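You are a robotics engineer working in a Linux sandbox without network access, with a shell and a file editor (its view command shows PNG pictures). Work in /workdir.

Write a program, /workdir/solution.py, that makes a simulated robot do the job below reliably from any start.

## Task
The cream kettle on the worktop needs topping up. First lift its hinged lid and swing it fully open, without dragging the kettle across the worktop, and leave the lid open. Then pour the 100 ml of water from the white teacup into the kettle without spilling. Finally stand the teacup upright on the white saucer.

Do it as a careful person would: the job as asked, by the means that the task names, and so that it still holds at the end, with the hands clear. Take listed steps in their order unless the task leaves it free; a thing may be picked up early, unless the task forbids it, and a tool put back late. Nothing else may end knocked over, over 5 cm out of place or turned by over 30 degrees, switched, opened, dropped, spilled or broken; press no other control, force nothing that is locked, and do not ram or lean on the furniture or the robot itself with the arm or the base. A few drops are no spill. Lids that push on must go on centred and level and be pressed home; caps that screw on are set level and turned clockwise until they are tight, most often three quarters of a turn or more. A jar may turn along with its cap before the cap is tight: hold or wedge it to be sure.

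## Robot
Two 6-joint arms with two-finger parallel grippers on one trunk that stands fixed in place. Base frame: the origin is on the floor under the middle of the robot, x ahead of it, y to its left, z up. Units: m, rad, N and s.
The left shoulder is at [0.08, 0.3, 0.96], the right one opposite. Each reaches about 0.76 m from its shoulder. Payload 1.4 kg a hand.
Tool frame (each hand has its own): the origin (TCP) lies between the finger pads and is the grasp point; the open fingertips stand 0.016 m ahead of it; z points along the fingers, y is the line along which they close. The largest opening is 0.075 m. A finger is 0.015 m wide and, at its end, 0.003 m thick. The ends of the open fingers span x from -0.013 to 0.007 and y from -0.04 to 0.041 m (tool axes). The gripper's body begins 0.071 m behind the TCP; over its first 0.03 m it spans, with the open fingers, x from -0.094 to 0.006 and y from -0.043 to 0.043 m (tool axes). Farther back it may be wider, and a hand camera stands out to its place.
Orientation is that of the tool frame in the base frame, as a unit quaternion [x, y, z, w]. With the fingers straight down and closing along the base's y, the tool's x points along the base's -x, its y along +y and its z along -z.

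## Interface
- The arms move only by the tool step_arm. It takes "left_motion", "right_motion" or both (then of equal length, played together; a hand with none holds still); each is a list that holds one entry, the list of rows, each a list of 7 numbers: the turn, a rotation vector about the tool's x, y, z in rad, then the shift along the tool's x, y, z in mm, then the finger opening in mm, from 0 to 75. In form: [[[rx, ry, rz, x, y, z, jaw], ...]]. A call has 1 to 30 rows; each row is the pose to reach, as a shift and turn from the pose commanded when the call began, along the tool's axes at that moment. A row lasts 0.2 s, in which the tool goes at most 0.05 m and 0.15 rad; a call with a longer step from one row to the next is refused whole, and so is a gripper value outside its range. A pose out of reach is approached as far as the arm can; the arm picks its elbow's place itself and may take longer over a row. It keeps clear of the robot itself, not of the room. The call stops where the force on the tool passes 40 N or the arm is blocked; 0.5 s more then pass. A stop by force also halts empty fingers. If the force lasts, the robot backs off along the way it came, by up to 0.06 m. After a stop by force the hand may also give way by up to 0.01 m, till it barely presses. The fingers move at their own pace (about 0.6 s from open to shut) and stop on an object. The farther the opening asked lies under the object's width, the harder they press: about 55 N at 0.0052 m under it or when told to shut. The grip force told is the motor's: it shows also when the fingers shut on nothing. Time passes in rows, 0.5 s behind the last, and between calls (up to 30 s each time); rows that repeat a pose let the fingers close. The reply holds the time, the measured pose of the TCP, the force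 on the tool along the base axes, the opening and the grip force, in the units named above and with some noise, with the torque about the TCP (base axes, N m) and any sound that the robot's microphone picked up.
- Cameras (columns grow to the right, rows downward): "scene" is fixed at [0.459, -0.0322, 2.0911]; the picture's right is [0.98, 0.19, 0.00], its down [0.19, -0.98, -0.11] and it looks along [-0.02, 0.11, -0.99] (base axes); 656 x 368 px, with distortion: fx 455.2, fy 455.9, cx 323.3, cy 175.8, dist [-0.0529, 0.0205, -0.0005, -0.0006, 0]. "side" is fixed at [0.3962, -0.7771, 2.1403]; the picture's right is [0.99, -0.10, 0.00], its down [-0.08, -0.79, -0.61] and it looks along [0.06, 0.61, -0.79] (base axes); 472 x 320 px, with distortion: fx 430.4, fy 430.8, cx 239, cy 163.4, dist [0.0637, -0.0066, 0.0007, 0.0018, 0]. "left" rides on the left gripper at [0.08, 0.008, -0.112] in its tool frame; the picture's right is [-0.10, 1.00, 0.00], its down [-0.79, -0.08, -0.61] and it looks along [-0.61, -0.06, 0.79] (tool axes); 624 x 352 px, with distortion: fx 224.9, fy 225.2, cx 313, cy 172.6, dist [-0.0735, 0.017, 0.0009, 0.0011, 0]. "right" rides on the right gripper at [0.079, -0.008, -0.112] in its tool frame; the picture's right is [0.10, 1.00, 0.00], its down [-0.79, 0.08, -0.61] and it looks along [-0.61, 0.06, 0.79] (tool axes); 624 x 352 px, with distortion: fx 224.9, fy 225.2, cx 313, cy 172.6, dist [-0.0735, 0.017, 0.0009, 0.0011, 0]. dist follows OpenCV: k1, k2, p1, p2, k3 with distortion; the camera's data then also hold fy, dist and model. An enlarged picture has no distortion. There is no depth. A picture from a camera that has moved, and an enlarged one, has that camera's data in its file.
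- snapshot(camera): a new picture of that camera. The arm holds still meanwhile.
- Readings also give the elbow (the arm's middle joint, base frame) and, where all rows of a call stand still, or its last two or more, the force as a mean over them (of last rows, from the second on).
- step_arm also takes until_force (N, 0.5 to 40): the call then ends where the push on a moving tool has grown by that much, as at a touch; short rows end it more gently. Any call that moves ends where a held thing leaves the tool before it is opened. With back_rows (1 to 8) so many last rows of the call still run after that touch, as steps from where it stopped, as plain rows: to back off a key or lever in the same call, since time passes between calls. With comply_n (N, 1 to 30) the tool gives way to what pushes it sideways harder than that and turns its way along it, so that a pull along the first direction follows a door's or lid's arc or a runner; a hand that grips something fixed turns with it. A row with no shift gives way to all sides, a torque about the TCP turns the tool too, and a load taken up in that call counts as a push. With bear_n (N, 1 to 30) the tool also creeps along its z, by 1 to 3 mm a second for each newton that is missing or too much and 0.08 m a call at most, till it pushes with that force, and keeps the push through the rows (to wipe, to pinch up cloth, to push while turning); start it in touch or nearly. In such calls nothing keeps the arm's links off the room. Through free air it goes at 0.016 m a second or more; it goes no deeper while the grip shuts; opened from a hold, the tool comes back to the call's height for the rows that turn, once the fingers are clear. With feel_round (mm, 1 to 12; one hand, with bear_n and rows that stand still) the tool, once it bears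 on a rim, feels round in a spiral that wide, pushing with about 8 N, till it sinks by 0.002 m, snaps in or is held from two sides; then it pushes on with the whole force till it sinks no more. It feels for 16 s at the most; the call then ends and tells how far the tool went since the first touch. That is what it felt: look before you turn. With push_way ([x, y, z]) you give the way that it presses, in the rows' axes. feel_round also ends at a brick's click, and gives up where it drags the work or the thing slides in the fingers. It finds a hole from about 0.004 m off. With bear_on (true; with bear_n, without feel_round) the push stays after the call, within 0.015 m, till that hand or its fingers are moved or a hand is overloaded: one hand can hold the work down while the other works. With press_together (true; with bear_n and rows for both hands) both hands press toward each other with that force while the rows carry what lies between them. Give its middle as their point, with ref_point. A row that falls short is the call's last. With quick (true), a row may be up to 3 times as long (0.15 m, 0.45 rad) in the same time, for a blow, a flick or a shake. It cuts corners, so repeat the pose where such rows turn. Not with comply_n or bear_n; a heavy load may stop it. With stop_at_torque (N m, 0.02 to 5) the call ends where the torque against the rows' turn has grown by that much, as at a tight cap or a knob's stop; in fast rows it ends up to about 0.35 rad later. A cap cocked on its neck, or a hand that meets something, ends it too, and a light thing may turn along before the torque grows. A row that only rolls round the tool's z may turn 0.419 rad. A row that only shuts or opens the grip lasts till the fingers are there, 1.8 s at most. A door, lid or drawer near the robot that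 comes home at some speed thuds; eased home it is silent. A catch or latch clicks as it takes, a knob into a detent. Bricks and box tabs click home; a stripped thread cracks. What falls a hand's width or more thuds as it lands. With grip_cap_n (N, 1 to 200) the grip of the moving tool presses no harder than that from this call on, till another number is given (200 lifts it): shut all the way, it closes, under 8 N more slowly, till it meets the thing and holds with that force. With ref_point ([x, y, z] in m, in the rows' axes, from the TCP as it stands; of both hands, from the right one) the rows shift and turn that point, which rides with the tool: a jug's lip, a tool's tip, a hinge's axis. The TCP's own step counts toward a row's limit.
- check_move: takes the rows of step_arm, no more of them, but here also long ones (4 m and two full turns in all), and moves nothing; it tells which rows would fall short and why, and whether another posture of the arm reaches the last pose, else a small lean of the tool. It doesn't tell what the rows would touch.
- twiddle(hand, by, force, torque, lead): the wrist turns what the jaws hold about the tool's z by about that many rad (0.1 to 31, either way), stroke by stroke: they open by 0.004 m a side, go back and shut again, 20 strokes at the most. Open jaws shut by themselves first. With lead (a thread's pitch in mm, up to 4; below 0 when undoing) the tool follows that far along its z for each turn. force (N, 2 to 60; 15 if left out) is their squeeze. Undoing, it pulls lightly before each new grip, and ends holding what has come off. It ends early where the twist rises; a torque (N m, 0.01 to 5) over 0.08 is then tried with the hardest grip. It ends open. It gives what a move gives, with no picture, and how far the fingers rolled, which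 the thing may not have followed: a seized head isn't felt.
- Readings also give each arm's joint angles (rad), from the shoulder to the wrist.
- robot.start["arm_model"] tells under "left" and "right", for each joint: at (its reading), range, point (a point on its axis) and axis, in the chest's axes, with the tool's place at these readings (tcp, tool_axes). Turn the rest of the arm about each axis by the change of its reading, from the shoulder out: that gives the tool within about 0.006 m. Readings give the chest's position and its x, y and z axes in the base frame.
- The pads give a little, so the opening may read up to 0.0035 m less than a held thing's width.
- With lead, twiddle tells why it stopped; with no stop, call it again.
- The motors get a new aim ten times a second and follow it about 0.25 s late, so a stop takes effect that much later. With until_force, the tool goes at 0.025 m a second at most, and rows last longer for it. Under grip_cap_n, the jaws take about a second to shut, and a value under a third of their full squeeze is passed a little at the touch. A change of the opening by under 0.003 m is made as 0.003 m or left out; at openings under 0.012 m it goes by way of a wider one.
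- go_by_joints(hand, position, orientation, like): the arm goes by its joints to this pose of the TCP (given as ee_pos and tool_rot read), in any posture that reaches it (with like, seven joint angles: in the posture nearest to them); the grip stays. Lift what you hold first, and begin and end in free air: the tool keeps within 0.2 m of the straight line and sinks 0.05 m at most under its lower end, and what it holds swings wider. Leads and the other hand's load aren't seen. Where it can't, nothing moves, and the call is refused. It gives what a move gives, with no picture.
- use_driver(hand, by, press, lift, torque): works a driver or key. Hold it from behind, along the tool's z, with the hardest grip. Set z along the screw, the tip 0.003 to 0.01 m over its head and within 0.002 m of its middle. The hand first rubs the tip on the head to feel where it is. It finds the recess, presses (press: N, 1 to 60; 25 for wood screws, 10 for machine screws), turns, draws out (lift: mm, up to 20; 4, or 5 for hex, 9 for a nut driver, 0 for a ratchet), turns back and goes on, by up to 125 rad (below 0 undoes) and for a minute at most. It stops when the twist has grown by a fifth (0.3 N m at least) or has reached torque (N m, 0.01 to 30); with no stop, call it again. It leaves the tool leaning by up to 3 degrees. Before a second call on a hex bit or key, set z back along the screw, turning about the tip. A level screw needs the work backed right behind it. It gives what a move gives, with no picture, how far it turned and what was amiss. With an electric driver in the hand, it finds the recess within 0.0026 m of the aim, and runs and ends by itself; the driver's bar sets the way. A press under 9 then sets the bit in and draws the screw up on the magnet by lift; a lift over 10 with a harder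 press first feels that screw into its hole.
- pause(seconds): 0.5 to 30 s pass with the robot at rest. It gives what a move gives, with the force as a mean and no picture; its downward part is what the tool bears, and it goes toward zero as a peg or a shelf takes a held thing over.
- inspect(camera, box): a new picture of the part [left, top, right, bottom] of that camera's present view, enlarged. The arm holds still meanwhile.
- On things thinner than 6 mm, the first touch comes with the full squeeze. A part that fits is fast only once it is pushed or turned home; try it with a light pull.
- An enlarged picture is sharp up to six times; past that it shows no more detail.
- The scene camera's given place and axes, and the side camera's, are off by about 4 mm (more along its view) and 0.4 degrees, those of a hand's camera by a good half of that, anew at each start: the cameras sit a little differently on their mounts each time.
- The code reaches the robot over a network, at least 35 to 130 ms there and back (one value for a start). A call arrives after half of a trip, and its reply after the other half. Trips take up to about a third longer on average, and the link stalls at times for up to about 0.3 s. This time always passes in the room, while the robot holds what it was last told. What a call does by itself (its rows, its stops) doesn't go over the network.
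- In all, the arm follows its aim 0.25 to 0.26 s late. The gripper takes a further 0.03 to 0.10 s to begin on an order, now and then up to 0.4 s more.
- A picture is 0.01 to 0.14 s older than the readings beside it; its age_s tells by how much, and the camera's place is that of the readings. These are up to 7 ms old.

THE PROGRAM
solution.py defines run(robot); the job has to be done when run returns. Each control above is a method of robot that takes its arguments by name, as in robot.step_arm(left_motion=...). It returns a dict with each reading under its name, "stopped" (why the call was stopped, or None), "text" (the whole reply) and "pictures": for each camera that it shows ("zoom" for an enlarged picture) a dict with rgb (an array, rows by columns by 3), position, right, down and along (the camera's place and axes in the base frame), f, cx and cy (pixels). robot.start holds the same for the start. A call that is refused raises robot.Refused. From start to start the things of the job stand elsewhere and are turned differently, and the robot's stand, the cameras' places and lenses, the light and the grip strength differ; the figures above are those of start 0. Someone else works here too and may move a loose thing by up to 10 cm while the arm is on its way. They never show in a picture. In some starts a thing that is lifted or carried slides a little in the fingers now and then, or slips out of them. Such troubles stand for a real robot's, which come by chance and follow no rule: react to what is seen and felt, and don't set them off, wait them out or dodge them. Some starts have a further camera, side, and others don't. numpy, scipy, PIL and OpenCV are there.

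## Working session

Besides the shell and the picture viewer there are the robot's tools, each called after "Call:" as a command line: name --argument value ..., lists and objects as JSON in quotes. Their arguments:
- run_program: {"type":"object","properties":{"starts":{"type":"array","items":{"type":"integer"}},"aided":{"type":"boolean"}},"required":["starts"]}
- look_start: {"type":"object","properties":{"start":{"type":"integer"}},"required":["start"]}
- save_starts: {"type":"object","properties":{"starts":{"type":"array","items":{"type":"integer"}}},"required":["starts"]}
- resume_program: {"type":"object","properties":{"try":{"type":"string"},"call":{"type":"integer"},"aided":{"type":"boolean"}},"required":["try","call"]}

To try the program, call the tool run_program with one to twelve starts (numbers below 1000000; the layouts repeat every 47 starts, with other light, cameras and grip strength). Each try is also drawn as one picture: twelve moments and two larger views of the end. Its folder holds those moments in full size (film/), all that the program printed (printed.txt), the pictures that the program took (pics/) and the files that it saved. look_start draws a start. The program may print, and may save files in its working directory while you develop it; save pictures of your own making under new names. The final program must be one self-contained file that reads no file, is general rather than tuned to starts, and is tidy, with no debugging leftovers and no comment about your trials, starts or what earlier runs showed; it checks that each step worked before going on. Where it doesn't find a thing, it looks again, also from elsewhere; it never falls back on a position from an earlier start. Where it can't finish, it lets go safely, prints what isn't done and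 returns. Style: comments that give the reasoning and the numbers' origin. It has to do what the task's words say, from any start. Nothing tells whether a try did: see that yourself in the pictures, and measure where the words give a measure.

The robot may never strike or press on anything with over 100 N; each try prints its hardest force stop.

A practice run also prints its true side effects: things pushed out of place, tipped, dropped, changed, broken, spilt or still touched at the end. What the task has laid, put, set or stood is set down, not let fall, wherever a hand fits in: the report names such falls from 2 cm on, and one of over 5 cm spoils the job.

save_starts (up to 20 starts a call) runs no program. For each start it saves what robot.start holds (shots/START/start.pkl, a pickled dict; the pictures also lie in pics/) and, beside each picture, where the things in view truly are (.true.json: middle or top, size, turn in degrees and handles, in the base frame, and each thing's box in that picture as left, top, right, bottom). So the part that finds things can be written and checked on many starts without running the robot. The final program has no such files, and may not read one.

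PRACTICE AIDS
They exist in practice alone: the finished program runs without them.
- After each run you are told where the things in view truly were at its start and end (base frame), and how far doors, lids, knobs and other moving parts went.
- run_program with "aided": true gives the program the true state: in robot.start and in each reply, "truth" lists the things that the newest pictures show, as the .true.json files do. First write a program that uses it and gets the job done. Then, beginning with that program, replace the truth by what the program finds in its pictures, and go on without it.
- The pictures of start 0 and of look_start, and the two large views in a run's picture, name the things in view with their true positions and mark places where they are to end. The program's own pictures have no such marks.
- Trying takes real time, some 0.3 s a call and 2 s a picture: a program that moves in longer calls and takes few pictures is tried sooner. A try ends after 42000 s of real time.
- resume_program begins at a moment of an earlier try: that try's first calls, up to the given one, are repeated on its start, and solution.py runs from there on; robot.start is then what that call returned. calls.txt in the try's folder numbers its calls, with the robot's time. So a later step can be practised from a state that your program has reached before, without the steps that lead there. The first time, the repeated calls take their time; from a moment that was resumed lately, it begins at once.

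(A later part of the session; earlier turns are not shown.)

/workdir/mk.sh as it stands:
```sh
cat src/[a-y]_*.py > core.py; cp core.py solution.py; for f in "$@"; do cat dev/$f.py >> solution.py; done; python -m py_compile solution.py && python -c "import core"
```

View /tmp/m.png

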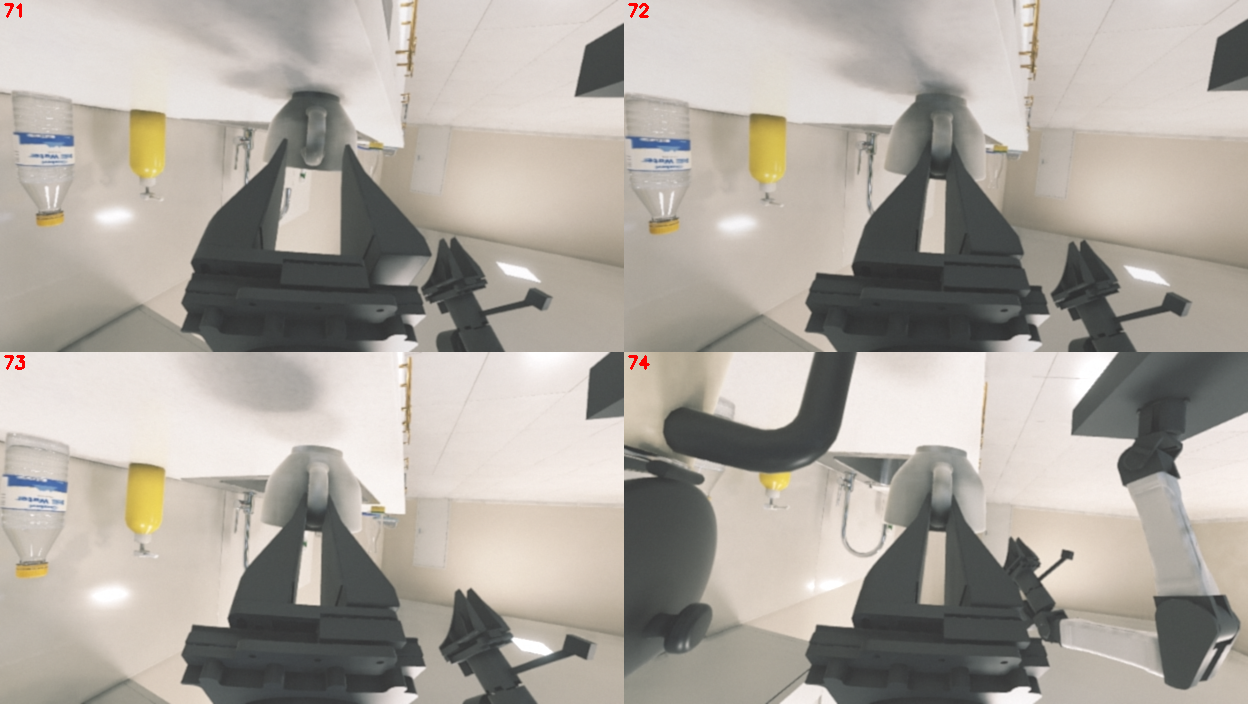

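```bash
cd /workdir && sh mk.sh && cmp solution.py core.py && awk 'length>120' solution.py | wc -l && tail -22 solution.py && md5sum solution.py
```

```text
0
        print("Setback:", trouble)
        return False


def run(robot):
    job = Job(robot)
    steps = [("finding the things", job.survey), ("opening the lid", job.open_lid),
             ("pouring the water", job.pour), ("standing the cup on the saucer", job.serve),
             ("the last check on the lid", job.open_lid)]
    for index, (_, step) in enumerate(steps):
        for _ in range(8):
            if attempt(robot, step):
                break
            attempt(robot, job.recover)
        else:
            any(attempt(robot, job.give_up) for _ in range(3))
            print("Not done:", ", ".join(name for name, _ in steps[index:]))
            break
    else:
        print("The lid is open, the cup was emptied into the kettle and stands on the saucer.")
    if job.splashed:
        print("The full cup slipped out of the fingers on the way, so water may have been spilt.")
7246bd1e585ff7113ea06f18bf3385fa  solution.py
```

Call:
run_program --starts '[174,175,184,185,188,189,190,191,192,193]' --aided false

```text
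start 174: the program ran to its end; ended at 413 s after 235 calls; force stops 0; side effects: none; picture: runs/073_start174/film.png
truly, at the start (base frame, m): kettle lid middle [0.535, 0.001, 1.109], turned to -0.0 degrees (shut 0.0, open 82.0); teacup middle [0.469, 0.263, 0.941], turned -171.0 degrees; kettle middle [0.561, -0.009, 1.008], turned -21.0 degrees; saucer middle [0.519, -0.363, 0.92], turned 1.0 degrees; dishwasher start button middle [0.4, -0.17, 0.771], slid to -0.0 (shut 0.0, open 0.002); dishwasher power button middle [0.4, 0.17, 0.771], slid to -0.0 (shut 0.0, open 0.002); dishwasher program dial middle [0.391, 0.11, 0.777], turned to 0.0 degrees (shut 0.0, open 240.0); kettle switch middle [0.548, -0.108, 0.932], turned to -0.0 degrees (shut 0.0, open 14.0); top right waiters' station drawer middle [0.626, -0.472, 0.788], slid to 0.0 (shut 0.0, open 0.475); kettle base middle [0.728, -0.304, 0.921], turned -90.0 degrees; second right waiters' station drawer middle [0.626, -0.472, 0.642], slid to 0.0 (shut 0.0, open 0.475)
truly, at the end (base frame, m): kettle lid middle [0.583, -0.017, 1.166], turned to 82.0 degrees (shut 0.0, open 82.0); teacup middle [0.508, -0.361, 0.947], turned -160.0 degrees; kettle middle [0.562, -0.009, 1.008], turned -22.0 degrees; saucer middle [0.519, -0.363, 0.92], turned 1.0 degrees
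truly, parts that move: kettle lid turns from 0 (shut) to 82 (open) degrees: -0 at the start, -0 to 82 on the way, 82 at the end; dishwasher start button slides from 0 (shut) to 2 (open) mm: -0 at the start, -0 to -0 on the way, -0 at the end; dishwasher power button slides from 0 (shut) to 2 (open) mm: -0 at the start, -0 to -0 on the way, -0 at the end; dishwasher program dial turns from 0 (shut) to 240 (open) degrees: 0 at the start, 0 to 0 on the way, 0 at the end; kettle switch turns from 0 (shut) to 14 (open) degrees: -0 at the start, -0 to -0 on the way, 0 at the end; top right waiters' station drawer slides from 0 (shut) to 475 (open) mm: 0 at the start, 0 to 0 on the way, 0 at the end; second right waiters' station drawer slides from 0 (shut) to 475 (open) mm: 0 at the start, 0 to 0 on the way, 0 at the end; washing-up liquid's pump slides from 0 (shut) to 15 (open) mm: -0 at the start, -0 to -0 on the way, -0 at the end
The lid is open, the cup was emptied into the kettle and stands on the saucer.

start 175: the program ran to its end; ended at 594 s after 331 calls; force stops 0; side effects: none; picture: runs/073_start175/film.png
truly, at the start (base frame, m): kettle lid middle [0.684, 0.054, 1.109], turned to -0.0 degrees (shut 0.0, open 82.0); teacup middle [0.631, 0.331, 0.941], turned -172.0 degrees; kettle middle [0.709, 0.066, 1.008], turned 27.0 degrees; saucer middle [0.452, -0.326, 0.92], turned -35.0 degrees; dishwasher power button middle [0.4, 0.22, 0.771], slid to -0.0 (shut 0.0, open 0.002); dishwasher program dial middle [0.391, 0.16, 0.777], turned to 0.0 degrees (shut 0.0, open 240.0); dishwasher start button middle [0.4, -0.12, 0.771], slid to -0.0 (shut 0.0, open 0.002); top right waiters' station drawer middle [0.626, -0.422, 0.788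], slid to 0.0 (shut 0.0, open 0.475); kettle base middle [0.728, -0.271, 0.921], turned -90.0 degrees; second right waiters' station drawer middle [0.626, -0.422, 0.642], slid to 0.0 (shut 0.0, open 0.475)
truly, at the end (base frame, m): kettle lid middle [0.728, 0.085, 1.166], turned to 82.0 degrees (shut 0.0, open 82.0); teacup middle [0.444, -0.32, 0.947], turned 119.0 degrees; kettle middle [0.71, 0.073, 1.008], turned 32.0 degrees; saucer middle [0.452, -0.326, 0.92], turned -36.0 degrees; coffee machine pod lever middle [0.685, -0.65, 1.145], turned to -0.0 degrees (shut 0.0, open 95.0)
truly, parts that move: kettle lid turns from 0 (shut) to 82 (open) degrees: -0 at the start, -0 to 82 on the way, 82 at the end; dishwasher power button slides from 0 (shut) to 2 (open) mm: -0 at the start, -0 to -0 on the way, -0 at the end; dishwasher program dial turns from 0 (shut) to 240 (open) degrees: 0 at the start, 0 to 0 on the way, 0 at the end; dishwasher start button slides from 0 (shut) to 2 (open) mm: -0 at the start, -0 to -0 on the way, -0 at the end; top right waiters' station drawer slides from 0 (shut) to 475 (open) mm: 0 at the start, 0 to 0 on the way, 0 at the end; second right waiters' station drawer slides from 0 (shut) to 475 (open) mm: 0 at the start, 0 to 0 on the way, 0 at the end; coffee machine pod lever turns from 0 (shut) to 95 (open) degrees: -0 at the start, -0 to -0 on the way, -0 at the end; washing-up liquid's pump slides from 0 (shut) to 15 (open) mm: -0 at the start, -0 to -0 on the way, -0 at the end
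Setback: the lid's catch didn't give
The lid is open, the cup was emptied into the kettle and stands on the saucer.

start 184: the program ran to its end; ended at 493 s after 292 calls; force stops 0; side effects: none; picture: runs/073_start184/film.png
truly, at the start (base frame, m): kettle lid middle [0.59, 0.006, 1.109], turned to -0.0 degrees (shut 0.0, open 82.0); teacup middle [0.655, 0.255, 0.941], turned 3.0 degrees; kettle middle [0.576, 0.03, 1.008], turned 120.0 degrees; saucer middle [0.599, -0.271, 0.92], turned 11.0 degrees; dishwasher power button middle [0.5, 0.22, 0.771], slid to -0.0 (shut 0.0, open 0.002); dishwasher program dial middle [0.491, 0.16, 0.777], turned to 0.0 degrees (shut 0.0, open 240.0); dishwasher start button middle [0.5, -0.12, 0.771], slid to -0.0 (shut 0.0, open 0.002); kettle switch middle [0.648, 0.099, 0.932], turned to -0.0 degrees (shut 0.0, open 14.0); top right waiters' station drawer middle [0.726, -0.422, 0.788], slid to 0.0 (shut 0.0, open 0.475); kettle base middle [0.789, -0.302, 0.921], turned -90.0 degrees; second right waiters' station drawer middle [0.726, -0.422, 0.642], slid to 0.0 (shut 0.0, open 0.475)
truly, at the end (base frame, m): kettle lid middle [0.564, 0.045, 1.166], turned to 82.0 degrees (shut 0.0, open 82.0); teacup middle [0.588, -0.278, 0.947], turned -151.0 degrees; kettle middle [0.576, 0.027, 1.008], turned 122.0 degrees; saucer middle [0.599, -0.271, 0.92], turned 11.0 degrees
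truly, parts that move: kettle lid turns from 0 (shut) to 82 (open) degrees: -0 at the start, -0 to 82 on the way, 82 at the end; dishwasher power button slides from 0 (shut) to 2 (open) mm: -0 at the start, -0 to -0 on the way, -0 at the end; dishwasher program dial turns from 0 (shut) to 240 (open) degrees: 0 at the start, 0 to 0 on the way, 0 at the end; dishwasher start button slides from 0 (shut) to 2 (open) mm: -0 at the start, -0 to -0 on the way, -0 at the end; kettle switch turns from 0 (shut) to 14 (open) degrees: -0 at the start, -0 to -0 on the way, 0 at the end; top right waiters' station drawer slides from 0 (shut) to 475 (open) mm: 0 at the start, 0 to 0 on the way, 0 at the end; second right waiters' station drawer slides from 0 (shut) to 475 (open) mm: 0 at the start, 0 to 0 on the way, 0 at the end; coffee machine pod lever turns from 0 (shut) to 95 (open) degrees: -0 at the start, -0 to -0 on the way, -0 at the end
The lid is open, the cup was emptied into the kettle and stands on the saucer.

start 185: the program ran to its end; ended at 471 s after 272 calls; force stops 0; side effects: none; picture: runs/073_start185/film.png
truly, at the start (base frame, m): kettle lid middle [0.653, -0.006, 1.109], turned to -0.0 degrees (shut 0.0, open 82.0); teacup middle [0.454, 0.189, 0.941], turned -106.0 degrees; kettle middle [0.633, -0.026, 1.008], turned -134.0 degrees; saucer middle [0.536, -0.372, 0.92], turned 3.0 degrees; dishwasher power button middle [0.4, 0.17, 0.771], slid to -0.0 (shut 0.0, open 0.002); dishwasher start button middle [0.4, -0.17, 0.771], slid to -0.0 (shut 0.0, open 0.002); dishwasher program dial middle [0.391, 0.11, 0.777], turned to 0.0 degrees (shut 0.0, open 240.0); kettle switch middle [0.547, 0.025, 0.932], turned to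 -0.0 degrees (shut 0.0, open 14.0); top right waiters' station drawer middle [0.626, -0.472, 0.788], slid to 0.0 (shut 0.0, open 0.475); kettle base middle [0.728, -0.317, 0.921], turned -90.0 degrees; second right waiters' station drawer middle [0.626, -0.472, 0.642], slid to 0.0 (shut 0.0, open 0.475)
truly, at the end (base frame, m): kettle lid middle [0.615, -0.038, 1.166], turned to 82.0 degrees (shut 0.0, open 82.0); teacup middle [0.527, -0.372, 0.947], turned 179.0 degrees; kettle middle [0.63, -0.022, 1.008], turned -136.0 degrees; saucer middle [0.536, -0.372, 0.92], turned 3.0 degrees
truly, parts that move: kettle lid turns from 0 (shut) to 82 (open) degrees: -0 at the start, -0 to 82 on the way, 82 at the end; dishwasher power button slides from 0 (shut) to 2 (open) mm: -0 at the start, -0 to -0 on the way, -0 at the end; dishwasher start button slides from 0 (shut) to 2 (open) mm: -0 at the start, -0 to -0 on the way, -0 at the end; dishwasher program dial turns from 0 (shut) to 240 (open) degrees: 0 at the start, 0 to 0 on the way, 0 at the end; kettle switch turns from 0 (shut) to 14 (open) degrees: -0 at the start, -0 to -0 on the way, 0 at the end; top right waiters' station drawer slides from 0 (shut) to 475 (open) mm: 0 at the start, 0 to 0 on the way, 0 at the end; second right waiters' station drawer slides from 0 (shut) to 475 (open) mm: 0 at the start, 0 to 0 on the way, 0 at the end; washing-up liquid's pump slides from 0 (shut) to 15 (open) mm: -0 at the start, -0 to -0 on the way, -0 at the end
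Setback: the fingers missed the cup
The lid is open, the cup was emptied into the kettle and stands on the saucer.

start 188: the program ran to its end; ended at 534 s after 360 calls; force stops 0; side effects: teacup tipped; spilled 76 ml or g; something was spilt; picture: runs/073_start188/film.png
truly, at the start (base frame, m): kettle lid middle [0.602, 0.137, 1.109], turned to -0.0 degrees (shut 0.0, open 82.0); teacup middle [0.55, 0.339, 0.941], turned -11.0 degrees; kettle middle [0.61, 0.11, 1.008], turned -71.0 degrees; saucer middle [0.567, -0.174, 0.92], turned 169.0 degrees; dishwasher power button middle [0.45, 0.27, 0.771], slid to -0.0 (shut 0.0, open 0.002); dishwasher program dial middle [0.441, 0.21, 0.777], turned to 0.0 degrees (shut 0.0, open 240.0); dishwasher start button middle [0.45, -0.07, 0.771], slid to -0.0 (shut 0.0, open 0.002); kettle switch middle [0.527, 0.056, 0.932], turned to -0.0 degrees (shut 0.0, open 14.0); top right waiters' station drawer middle [0.676, -0.372, 0.788], slid to 0.0 (shut 0.0, open 0.475); second right waiters' station drawer middle [0.676, -0.372, 0.642], slid to 0.0 (shut 0.0, open 0.475)
truly, at the end (base frame, m): kettle lid middle [0.618, 0.085, 1.166], turned to 82.0 degrees (shut 0.0, open 82.0); teacup middle [0.562, 0.345, 0.939], turned 19.0 degrees; kettle middle [0.611, 0.106, 1.008], turned -73.0 degrees; saucer middle [0.567, -0.174, 0.92], turned 169.0 degrees
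truly, parts that move: kettle lid turns from 0 (shut) to 82 (open) degrees: -0 at the start, -0 to 82 on the way, 82 at the end; dishwasher power button slides from 0 (shut) to 2 (open) mm: -0 at the start, -0 to -0 on the way, -0 at the end; dishwasher program dial turns from 0 (shut) to 240 (open) degrees: 0 at the start, 0 to 0 on the way, 0 at the end; dishwasher start button slides from 0 (shut) to 2 (open) mm: -0 at the start, -0 to -0 on the way, -0 at the end; kettle switch turns from 0 (shut) to 14 (open) degrees: -0 at the start, -0 to -0 on the way, 0 at the end; top right waiters' station drawer slides from 0 (shut) to 475 (open) mm: 0 at the start, 0 to 0 on the way, 0 at the end; second right waiters' station drawer slides from 0 (shut) to 475 (open) mm: 0 at the start, 0 to 0 on the way, 0 at the end; washing-up liquid's pump slides from 0 (shut) to 15 (open) mm: -0 at the start, -0 to -0 on the way, -0 at the end
Setback: the arm stopped (stopped in row 6 (left hand): the held thing left the tool; the commanded pose is now the measured one)
Setback: the fingers missed the cup
Setback: the cup isn't where it was
Setback: the fingers missed the cup
Setback: the cup isn't where it was
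Setback: the cup isn't where it was
Setback: the fingers missed the cup
Setback: the fingers missed the cup
Not done: pouring the water, standing the cup on the saucer, the last check on the lid
The full cup slipped out of the fingers on the way, so water may have been spilt.

start 189: the program ran to its end; ended at 392 s after 233 calls; force stops 0; side effects: none; picture: runs/073_start189/film.png
truly, at the start (base frame, m): kettle lid middle [0.592, 0.009, 1.109], turned to -0.0 degrees (shut 0.0, open 82.0); teacup middle [0.538, 0.337, 0.941], turned -119.0 degrees; kettle middle [0.62, 0.014, 1.008], turned 11.0 degrees; saucer middle [0.465, -0.252, 0.92], turned 152.0 degrees; dishwasher power button middle [0.4, 0.27, 0.771], slid to -0.0 (shut 0.0, open 0.002); dishwasher program dial middle [0.391, 0.21, 0.777], turned to 0.0 degrees (shut 0.0, open 240.0); dishwasher start button middle [0.4, -0.07, 0.771], slid to -0.0 (shut 0.0, open 0.002); top right waiters' station drawer middle [0.626, -0.372, 0.788], slid to 0.0 (shut 0.0, open 0.475); kettle base middle [0.681, -0.252, 0.921], turned -90.0 degrees; second right waiters' station drawer middle [0.626, -0.372, 0.642], slid to 0.0 (shut 0.0, open 0.475); kettle switch middle [0.662, -0.076, 0.932], turned to -0.0 degrees (shut 0.0, open 14.0)
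truly, at the end (base frame, m): kettle lid middle [0.643, 0.016, 1.166], turned to 81.9 degrees (shut 0.0, open 82.0); teacup middle [0.453, -0.238, 0.947], turned 119.0 degrees; kettle middle [0.622, 0.012, 1.008], turned 10.0 degrees; saucer middle [0.465, -0.252, 0.92], turned 152.0 degrees; milk jug middle [0.551, -0.82, 0.96], turned -120.0 degrees; coffee machine pod lever middle [0.685, -0.6, 1.145], turned to -0.0 degrees (shut 0.0, open 95.0)
truly, parts that move: kettle lid turns from 0 (shut) to 82 (open) degrees: -0 at the start, -0 to 81.9 on the way, 81.9 at the end; dishwasher power button slides from 0 (shut) to 2 (open) mm: -0 at the start, -0 to -0 on the way, -0 at the end; dishwasher program dial turns from 0 (shut) to 240 (open) degrees: 0 at the start, 0 to 0 on the way, 0 at the end; dishwasher start button slides from 0 (shut) to 2 (open) mm: -0 at the start, -0 to -0 on the way, -0 at the end; top right waiters' station drawer slides from 0 (shut) to 475 (open) mm: 0 at the start, 0 to 0 on the way, 0 at the end; second right waiters' station drawer slides from 0 (shut) to 475 (open) mm: 0 at the start, 0 to 0 on the way, 0 at the end; kettle switch turns from 0 (shut) to 14 (open) degrees: -0 at the start, -0 to -0 on the way, 0 at the end; coffee machine pod lever turns from 0 (shut) to 95 (open) degrees: -0 at the start, -0 to -0 on the way, -0 at the end
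Setback: the cup isn't empty yet
The lid is open, the cup was emptied into the kettle and stands on the saucer.

start 190: the program ran to its end; ended at 428 s after 235 calls; force stops 0; side effects: none; picture: runs/073_start190/film.png
truly, at the start (base frame, m): kettle lid middle [0.466, -0.158, 1.109], turned to -0.0 degrees (shut 0.0, open 82.0); teacup middle [0.549, 0.112, 0.941], turned -33.0 degrees; kettle middle [0.438, -0.152, 1.008], turned 169.0 degrees; saucer middle [0.48, -0.365, 0.92], turned -80.0 degrees; dishwasher power button middle [0.35, 0.17, 0.771], slid to -0.0 (shut 0.0, open 0.002); dishwasher program dial middle [0.341, 0.11, 0.777], turned to 0.0 degrees (shut 0.0, open 240.0); kettle switch middle [0.433, -0.053, 0.932], turned to -0.0 degrees (shut 0.0, open 14.0); dishwasher start button middle [0.35, -0.17, 0.771], slid to -0.0 (shut 0.0, open 0.002); top right waiters' station drawer middle [0.576, -0.472, 0.788], slid to 0.0 (shut 0.0, open 0.475)
truly, at the end (base frame, m): kettle lid middle [0.418, -0.15, 1.166], turned to 82.0 degrees (shut 0.0, open 82.0); teacup middle [0.474, -0.365, 0.947], turned -167.0 degrees; kettle middle [0.44, -0.154, 1.008], turned 168.0 degrees; saucer middle [0.48, -0.365, 0.92], turned -80.0 degrees; coffee machine pod lever middle [0.635, -0.7, 1.145], turned to -0.0 degrees (shut 0.0, open 95.0)
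truly, parts that move: kettle lid turns from 0 (shut) to 82 (open) degrees: -0 at the start, -0 to 82 on the way, 82 at the end; dishwasher power button slides from 0 (shut) to 2 (open) mm: -0 at the start, -0 to -0 on the way, -0 at the end; dishwasher program dial turns from 0 (shut) to 240 (open) degrees: 0 at the start, 0 to 0 on the way, 0 at the end; kettle switch turns from 0 (shut) to 14 (open) degrees: -0 at the start, -0 to -0 on the way, 0 at the end; dishwasher start button slides from 0 (shut) to 2 (open) mm: -0 at the start, -0 to -0 on the way, -0 at the end; top right waiters' station drawer slides from 0 (shut) to 475 (open) mm: 0 at the start, 0 to 0 on the way, 0 at the end; coffee machine pod lever turns from 0 (shut) to 95 (open) degrees: -0 at the start, -0 to -0 on the way, -0 at the end; washing-up liquid's pump slides from 0 (shut) to 15 (open) mm: -0 at the start, -0 to -0 on the way, -0 at the end
The lid is open, the cup was emptied into the kettle and stands on the saucer.

start 191: the program ran to its end; ended at 436 s after 269 calls; force stops 0; side effects: none; picture: runs/073_start191/film.png
truly, at the start (base frame, m): kettle lid middle [0.636, 0.041, 1.109], turned to -0.0 degrees (shut 0.0, open 82.0); teacup middle [0.569, 0.352, 0.941], turned -61.0 degrees; kettle middle [0.652, 0.064, 1.008], turned 57.0 degrees; saucer middle [0.421, -0.272, 0.92], turned -61.0 degrees; dishwasher power button middle [0.35, 0.27, 0.771], slid to -0.0 (shut 0.0, open 0.002); dishwasher program dial middle [0.341, 0.21, 0.777], turned to 0.0 degrees (shut 0.0, open 240.0); top right waiters' station drawer middle [0.576, -0.372, 0.788], slid to 0.0 (shut 0.0, open 0.475); coffee machine pod lever middle [0.635, -0.6, 1.145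], turned to -0.0 degrees (shut 0.0, open 95.0)
truly, at the end (base frame, m): kettle lid middle [0.664, 0.084, 1.166], turned to 82.0 degrees (shut 0.0, open 82.0); teacup middle [0.412, -0.264, 0.947], turned 134.0 degrees; kettle middle [0.653, 0.065, 1.008], turned 58.0 degrees; saucer middle [0.421, -0.272, 0.92], turned -61.0 degrees; coffee machine pod lever middle [0.635, -0.6, 1.145], turned to -0.0 degrees (shut 0.0, open 95.0)
truly, parts that move: kettle lid turns from 0 (shut) to 82 (open) degrees: -0 at the start, -0 to 82 on the way, 82 at the end; dishwasher power button slides from 0 (shut) to 2 (open) mm: -0 at the start, -0 to -0 on the way, -0 at the end; dishwasher program dial turns from 0 (shut) to 240 (open) degrees: 0 at the start, 0 to 0 on the way, 0 at the end; top right waiters' station drawer slides from 0 (shut) to 475 (open) mm: 0 at the start, 0 to 0 on the way, 0 at the end; coffee machine pod lever turns from 0 (shut) to 95 (open) degrees: -0 at the start, -0 to -0 on the way, -0 at the end; kettle switch turns from 0 (shut) to 14 (open) degrees: -0 at the start, -0 to -0 on the way, 0 at the end; washing-up liquid's pump slides from 0 (shut) to 15 (open) mm: -0 at the start, -0 to -0 on the way, -0 at the end; dishwasher start button slides from 0 (shut) to 2 (open) mm: -0 at the start, -0 to -0 on the way, -0 at the end
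Setback: the cup isn't empty yet
The lid is open, the cup was emptied into the kettle and stands on the saucer.

start 192: the program ran to its end; ended at 411 s after 254 calls; force stops 0; side effects: none; picture: runs/073_start192/film.png
truly, at the start (base frame, m): kettle lid middle [0.679, 0.041, 1.109], turned to -0.0 degrees (shut 0.0, open 82.0); teacup middle [0.412, 0.223, 0.941], turned -120.0 degrees; kettle middle [0.68, 0.013, 1.008], turned -87.0 degrees; saucer middle [0.455, -0.349, 0.92], turned -180.0 degrees; dishwasher power button middle [0.35, 0.17, 0.771], slid to -0.0 (shut 0.0, open 0.002); dishwasher program dial middle [0.341, 0.11, 0.777], turned to 0.0 degrees (shut 0.0, open 240.0); dishwasher start button middle [0.35, -0.17, 0.771], slid to -0.0 (shut 0.0, open 0.002); top right waiters' station drawer middle [0.576, -0.472, 0.788], slid to 0.0 (shut 0.0, open 0.475); kettle switch middle [0.584, -0.016, 0.932], turned to -0.0 degrees (shut 0.0, open 14.0)
truly, at the end (base frame, m): kettle lid middle [0.677, -0.011, 1.166], turned to 81.8 degrees (shut 0.0, open 82.0); teacup middle [0.448, -0.352, 0.947], turned -156.0 degrees; kettle middle [0.676, 0.011, 1.008], turned -88.0 degrees; saucer middle [0.46, -0.347, 0.92], turned 179.0 degrees; coffee machine pod lever middle [0.635, -0.7, 1.145], turned to -0.0 degrees (shut 0.0, open 95.0)
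truly, parts that move: kettle lid turns from 0 (shut) to 82 (open) degrees: -0 at the start, -0 to 81.8 on the way, 81.8 at the end; dishwasher power button slides from 0 (shut) to 2 (open) mm: -0 at the start, -0 to -0 on the way, -0 at the end; dishwasher program dial turns from 0 (shut) to 240 (open) degrees: 0 at the start, 0 to 0 on the way, 0 at the end; dishwasher start button slides from 0 (shut) to 2 (open) mm: -0 at the start, -0 to -0 on the way, -0 at the end; top right waiters' station drawer slides from 0 (shut) to 475 (open) mm: 0 at the start, 0 to 0 on the way, 0 at the end; kettle switch turns from 0 (shut) to 14 (open) degrees: -0 at the start, -0 to -0 on the way, 0 at the end; coffee machine pod lever turns from 0 (shut) to 95 (open) degrees: -0 at the start, -0 to -0 on the way, -0 at the end; washing-up liquid's pump slides from 0 (shut) to 15 (open) mm: -0 at the start, -0 to -0 on the way, -0 at the end
The lid is open, the cup was emptied into the kettle and stands on the saucer.

start 193: the program ran to its end; ended at 430 s after 242 calls; force stops 0; side effects: none; picture: runs/073_start193/film.png
truly, at the start (base frame, m): kettle lid middle [0.653, -0.025, 1.109], turned to -0.0 degrees (shut 0.0, open 82.0); teacup middle [0.578, 0.228, 0.941], turned -63.0 degrees; kettle middle [0.636, -0.047, 1.008], turned -127.0 degrees; saucer middle [0.463, -0.332, 0.92], turned 32.0 degrees; dishwasher start button middle [0.4, -0.17, 0.771], slid to -0.0 (shut 0.0, open 0.002); dishwasher power button middle [0.4, 0.17, 0.771], slid to -0.0 (shut 0.0, open 0.002); dishwasher program dial middle [0.391, 0.11, 0.777], turned to 0.0 degrees (shut 0.0, open 240.0); kettle base middle [0.676, -0.352, 0.921], turned -90.0 degrees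; top right waiters' station drawer middle [0.626, -0.472, 0.788], slid to 0.0 (shut 0.0, open 0.475); kettle switch middle [0.545, -0.007, 0.932], turned to -0.0 degrees (shut 0.0, open 14.0); second right waiters' station drawer middle [0.626, -0.472, 0.642], slid to 0.0 (shut 0.0, open 0.475)
truly, at the end (base frame, m): kettle lid middle [0.626, -0.063, 1.166], turned to 81.9 degrees (shut 0.0, open 82.0); teacup middle [0.457, -0.325, 0.947], turned 146.0 degrees; kettle middle [0.639, -0.046, 1.008], turned -129.0 degrees; saucer middle [0.461, -0.331, 0.92], turned 31.0 degrees
truly, parts that move: kettle lid turns from 0 (shut) to 82 (open) degrees: -0 at the start, -0 to 82 on the way, 81.9 at the end; dishwasher start button slides from 0 (shut) to 2 (open) mm: -0 at the start, -0 to -0 on the way, -0 at the end; dishwasher power button slides from 0 (shut) to 2 (open) mm: -0 at the start, -0 to -0 on the way, -0 at the end; dishwasher program dial turns from 0 (shut) to 240 (open) degrees: 0 at the start, 0 to 0 on the way, 0 at the end; top right waiters' station drawer slides from 0 (shut) to 475 (open) mm: 0 at the start, 0 to 0 on the way, 0 at the end; kettle switch turns from 0 (shut) to 14 (open) degrees: -0 at the start, -0 to -0 on the way, 0 at the end; second right waiters' station drawer slides from 0 (shut) to 475 (open) mm: 0 at the start, 0 to 0 on the way, 0 at the end; washing-up liquid's pump slides from 0 (shut) to 15 (open) mm: -0 at the start, -0 to -0 on the way, -0 at the end
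The lid is open, the cup was emptied into the kettle and stands on the saucer.
```

```bash
cd /workdir && python - <<'E'
import cv2,numpy as np,glob,os
tiles=[]
for n in (174,175,184,185,188,189,190,191,192,193):
    d=f'runs/073_start{n}/'
    z=sorted(glob.glob(d+'pics/*_zoom.png')); k=2 if os.path.exists(d+'pics/000_side.png') else 1
    def sq(f):
        im=cv2.imread(f); h,w=im.shape[:2]; s=min(h,w); return cv2.resize(im[(h-s)//2:(h+s)//2,(w-s)//2:(w+s)//2],(200,200))
    last=cv2.imread(sorted(glob.glob(d+'film/*.png'))[-1]); last=cv2.resize(last,(356,200))
    t=np.hstack([last,sq(z[-3*k]),sq(z[-1])]); cv2.putText(t,str(n),(4,20),0,0.7,(0,0,255),2); tiles.append(t)
cv2.imwrite('/tmp/m.png',np.hstack([np.vstack(tiles[:5]),np.vstack(tiles[5:])]))
r='runs/073_start188/pics/'
print([os.path.basename(f) for f in sorted(glob.glob(r+'*.png')) if 110<int(os.path.basename(f)[:3])<200])
E
```

```text
['126_left.png', '130_left.png', '136_zoom.png', '137_zoom.png', '138_zoom.png', '139_zoom.png', '140_zoom.png', '141_zoom.png', '142_zoom.png', '143_zoom.png', '144_zoom.png', '145_zoom.png', '149_left.png', '151_left.png', '153_left.png', '157_left.png', '160_left.png', '169_left.png', '175_zoom.png', '176_zoom.png', '177_zoom.png', '178_zoom.png', '179_zoom.png', '180_zoom.png', '182_left.png', '184_left.png', '185_zoom.png', '186_zoom.png', '189_left.png', '190_zoom.png', '191_zoom.png', '195_left.png', '196_zoom.png', '197_zoom.png']
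```

View /tmp/m.png

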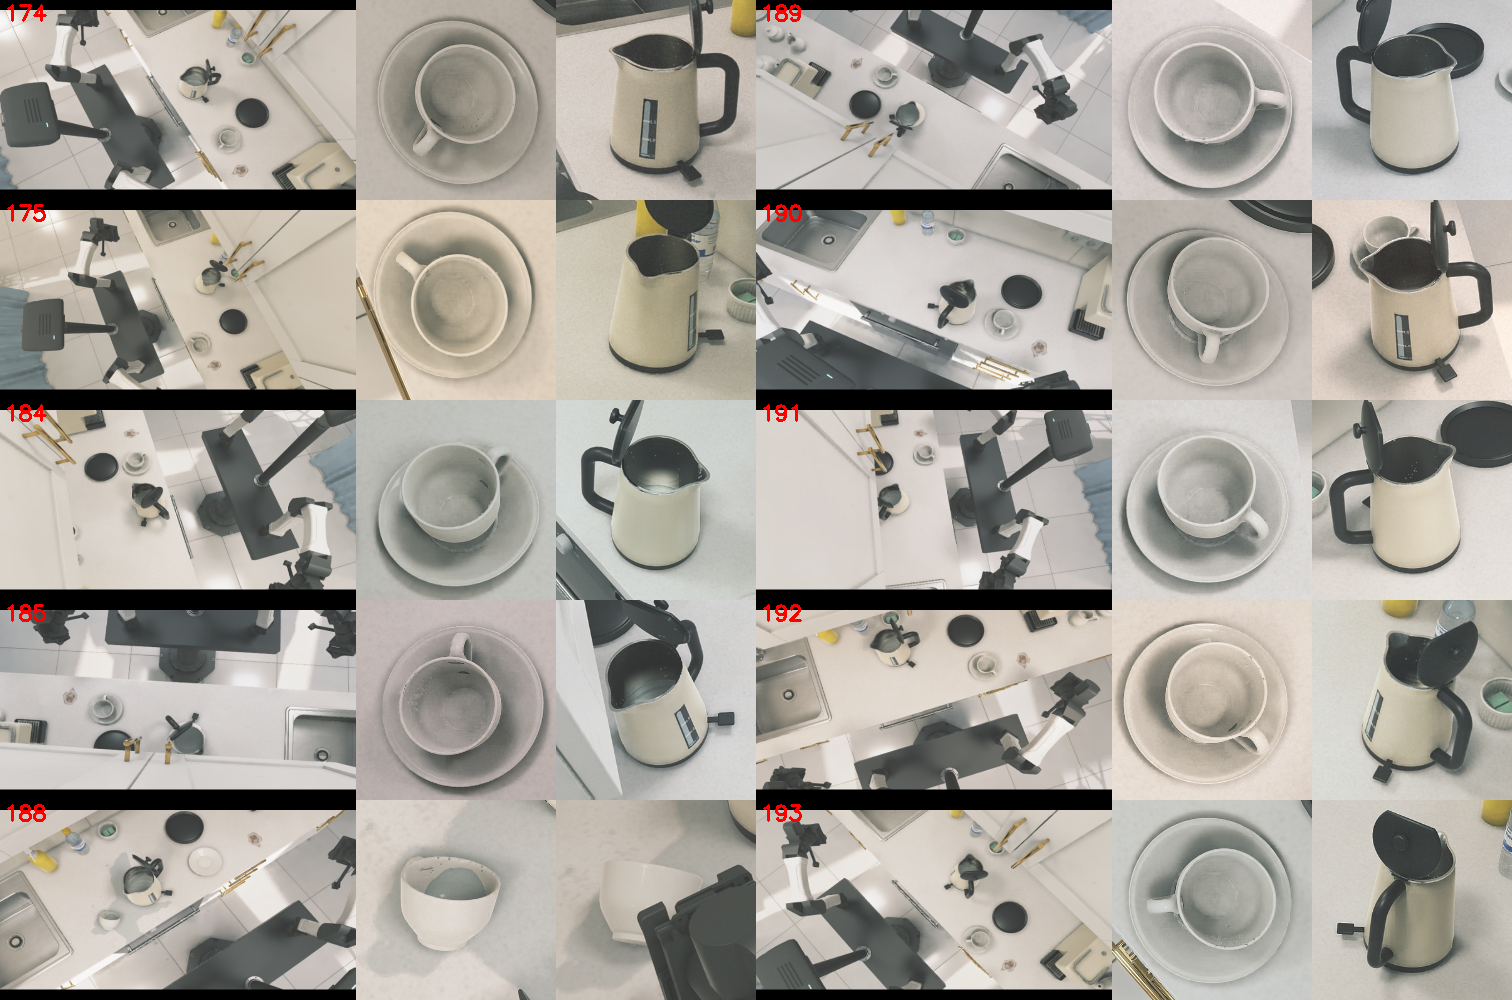

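```bash
cd /workdir && python - <<'E'
import cv2,numpy as np
r='runs/073_start188/pics/'
ims=[cv2.resize(cv2.imread(r+f),(624,352)) for f in ('157_left.png','160_left.png','169_left.png','179_zoom.png')]
cv2.imwrite('/tmp/m.png',np.vstack([np.hstack(ims[:2]),np.hstack(ims[2:])]))
E
awk '$1>=118 && $1<=150{printf "%s %s %s;", $1,$2,substr($4,1,2)}' runs/073_start188/calls.txt; echo; cmp solution.py runs/073_start188/solution.py && echo same; md5sum solution.py; grep -n "^import\|^from" solution.py; grep -n -i "trial\|start [0-9]\|debug\|earlier run\|TODO" solution.py
```

```text
118 200.0 in;119 200.3 in;120 200.7 in;121 213.1 st;122 215.1 st;123 215.2 sn;124 217.3 st;125 217.3 sn;126 220.9 st;127 221.0 sn;128 223.6 st;129 225.0 st;130 225.0 sn;131 228.0 st;132 229.4 st;133 229.4 sn;134 232.1 st;135 233.5 st;136 234.9 st;137 236.9 st;138 238.5 st;139 240.1 st;140 241.7 st;141 241.7 sn;142 244.6 st;143 246.8 st;144 248.8 st;145 251.9 st;146 252.0 in;147 252.7 in;148 253.3 in;149 253.7 in;150 254.0 in;
same
7246bd1e585ff7113ea06f18bf3385fa  solution.py
8:from collections import namedtuple
10:import cv2
11:import numpy as np
12:from scipy.sparse.csgraph import dijkstra
13:from scipy.spatial.distance import cdist
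14:from scipy.spatial.transform import Rotation
```

View /tmp/m.png

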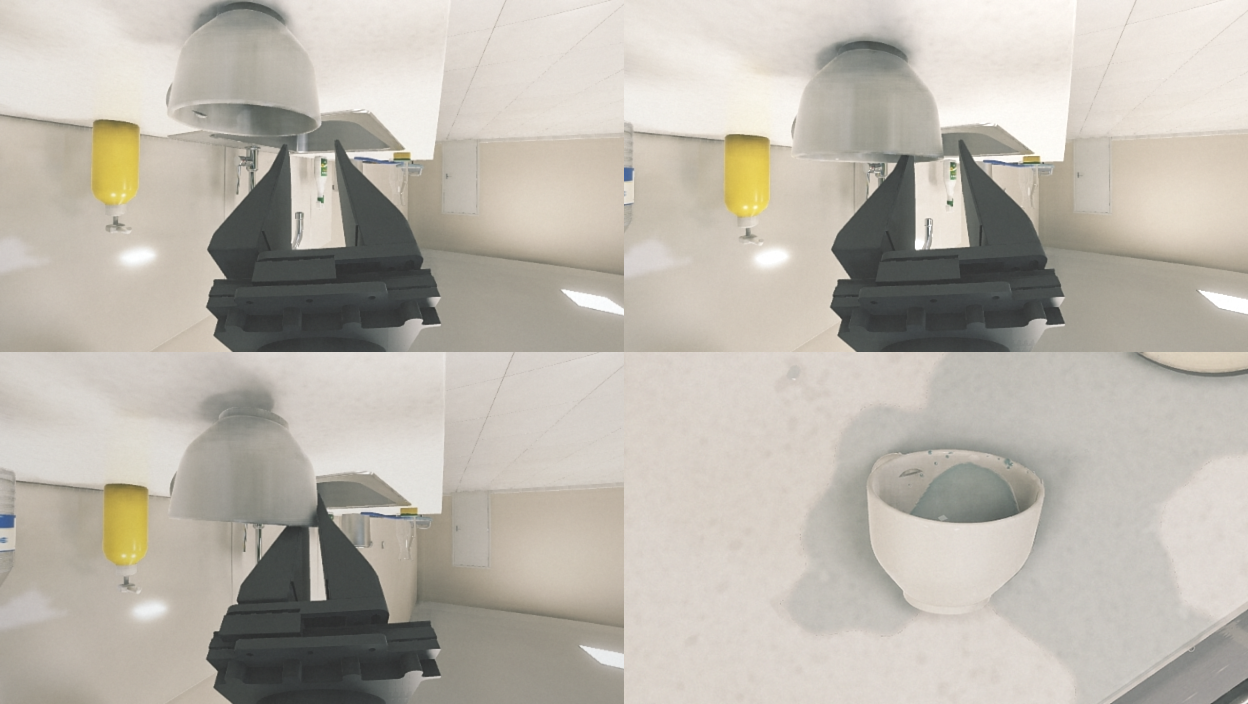

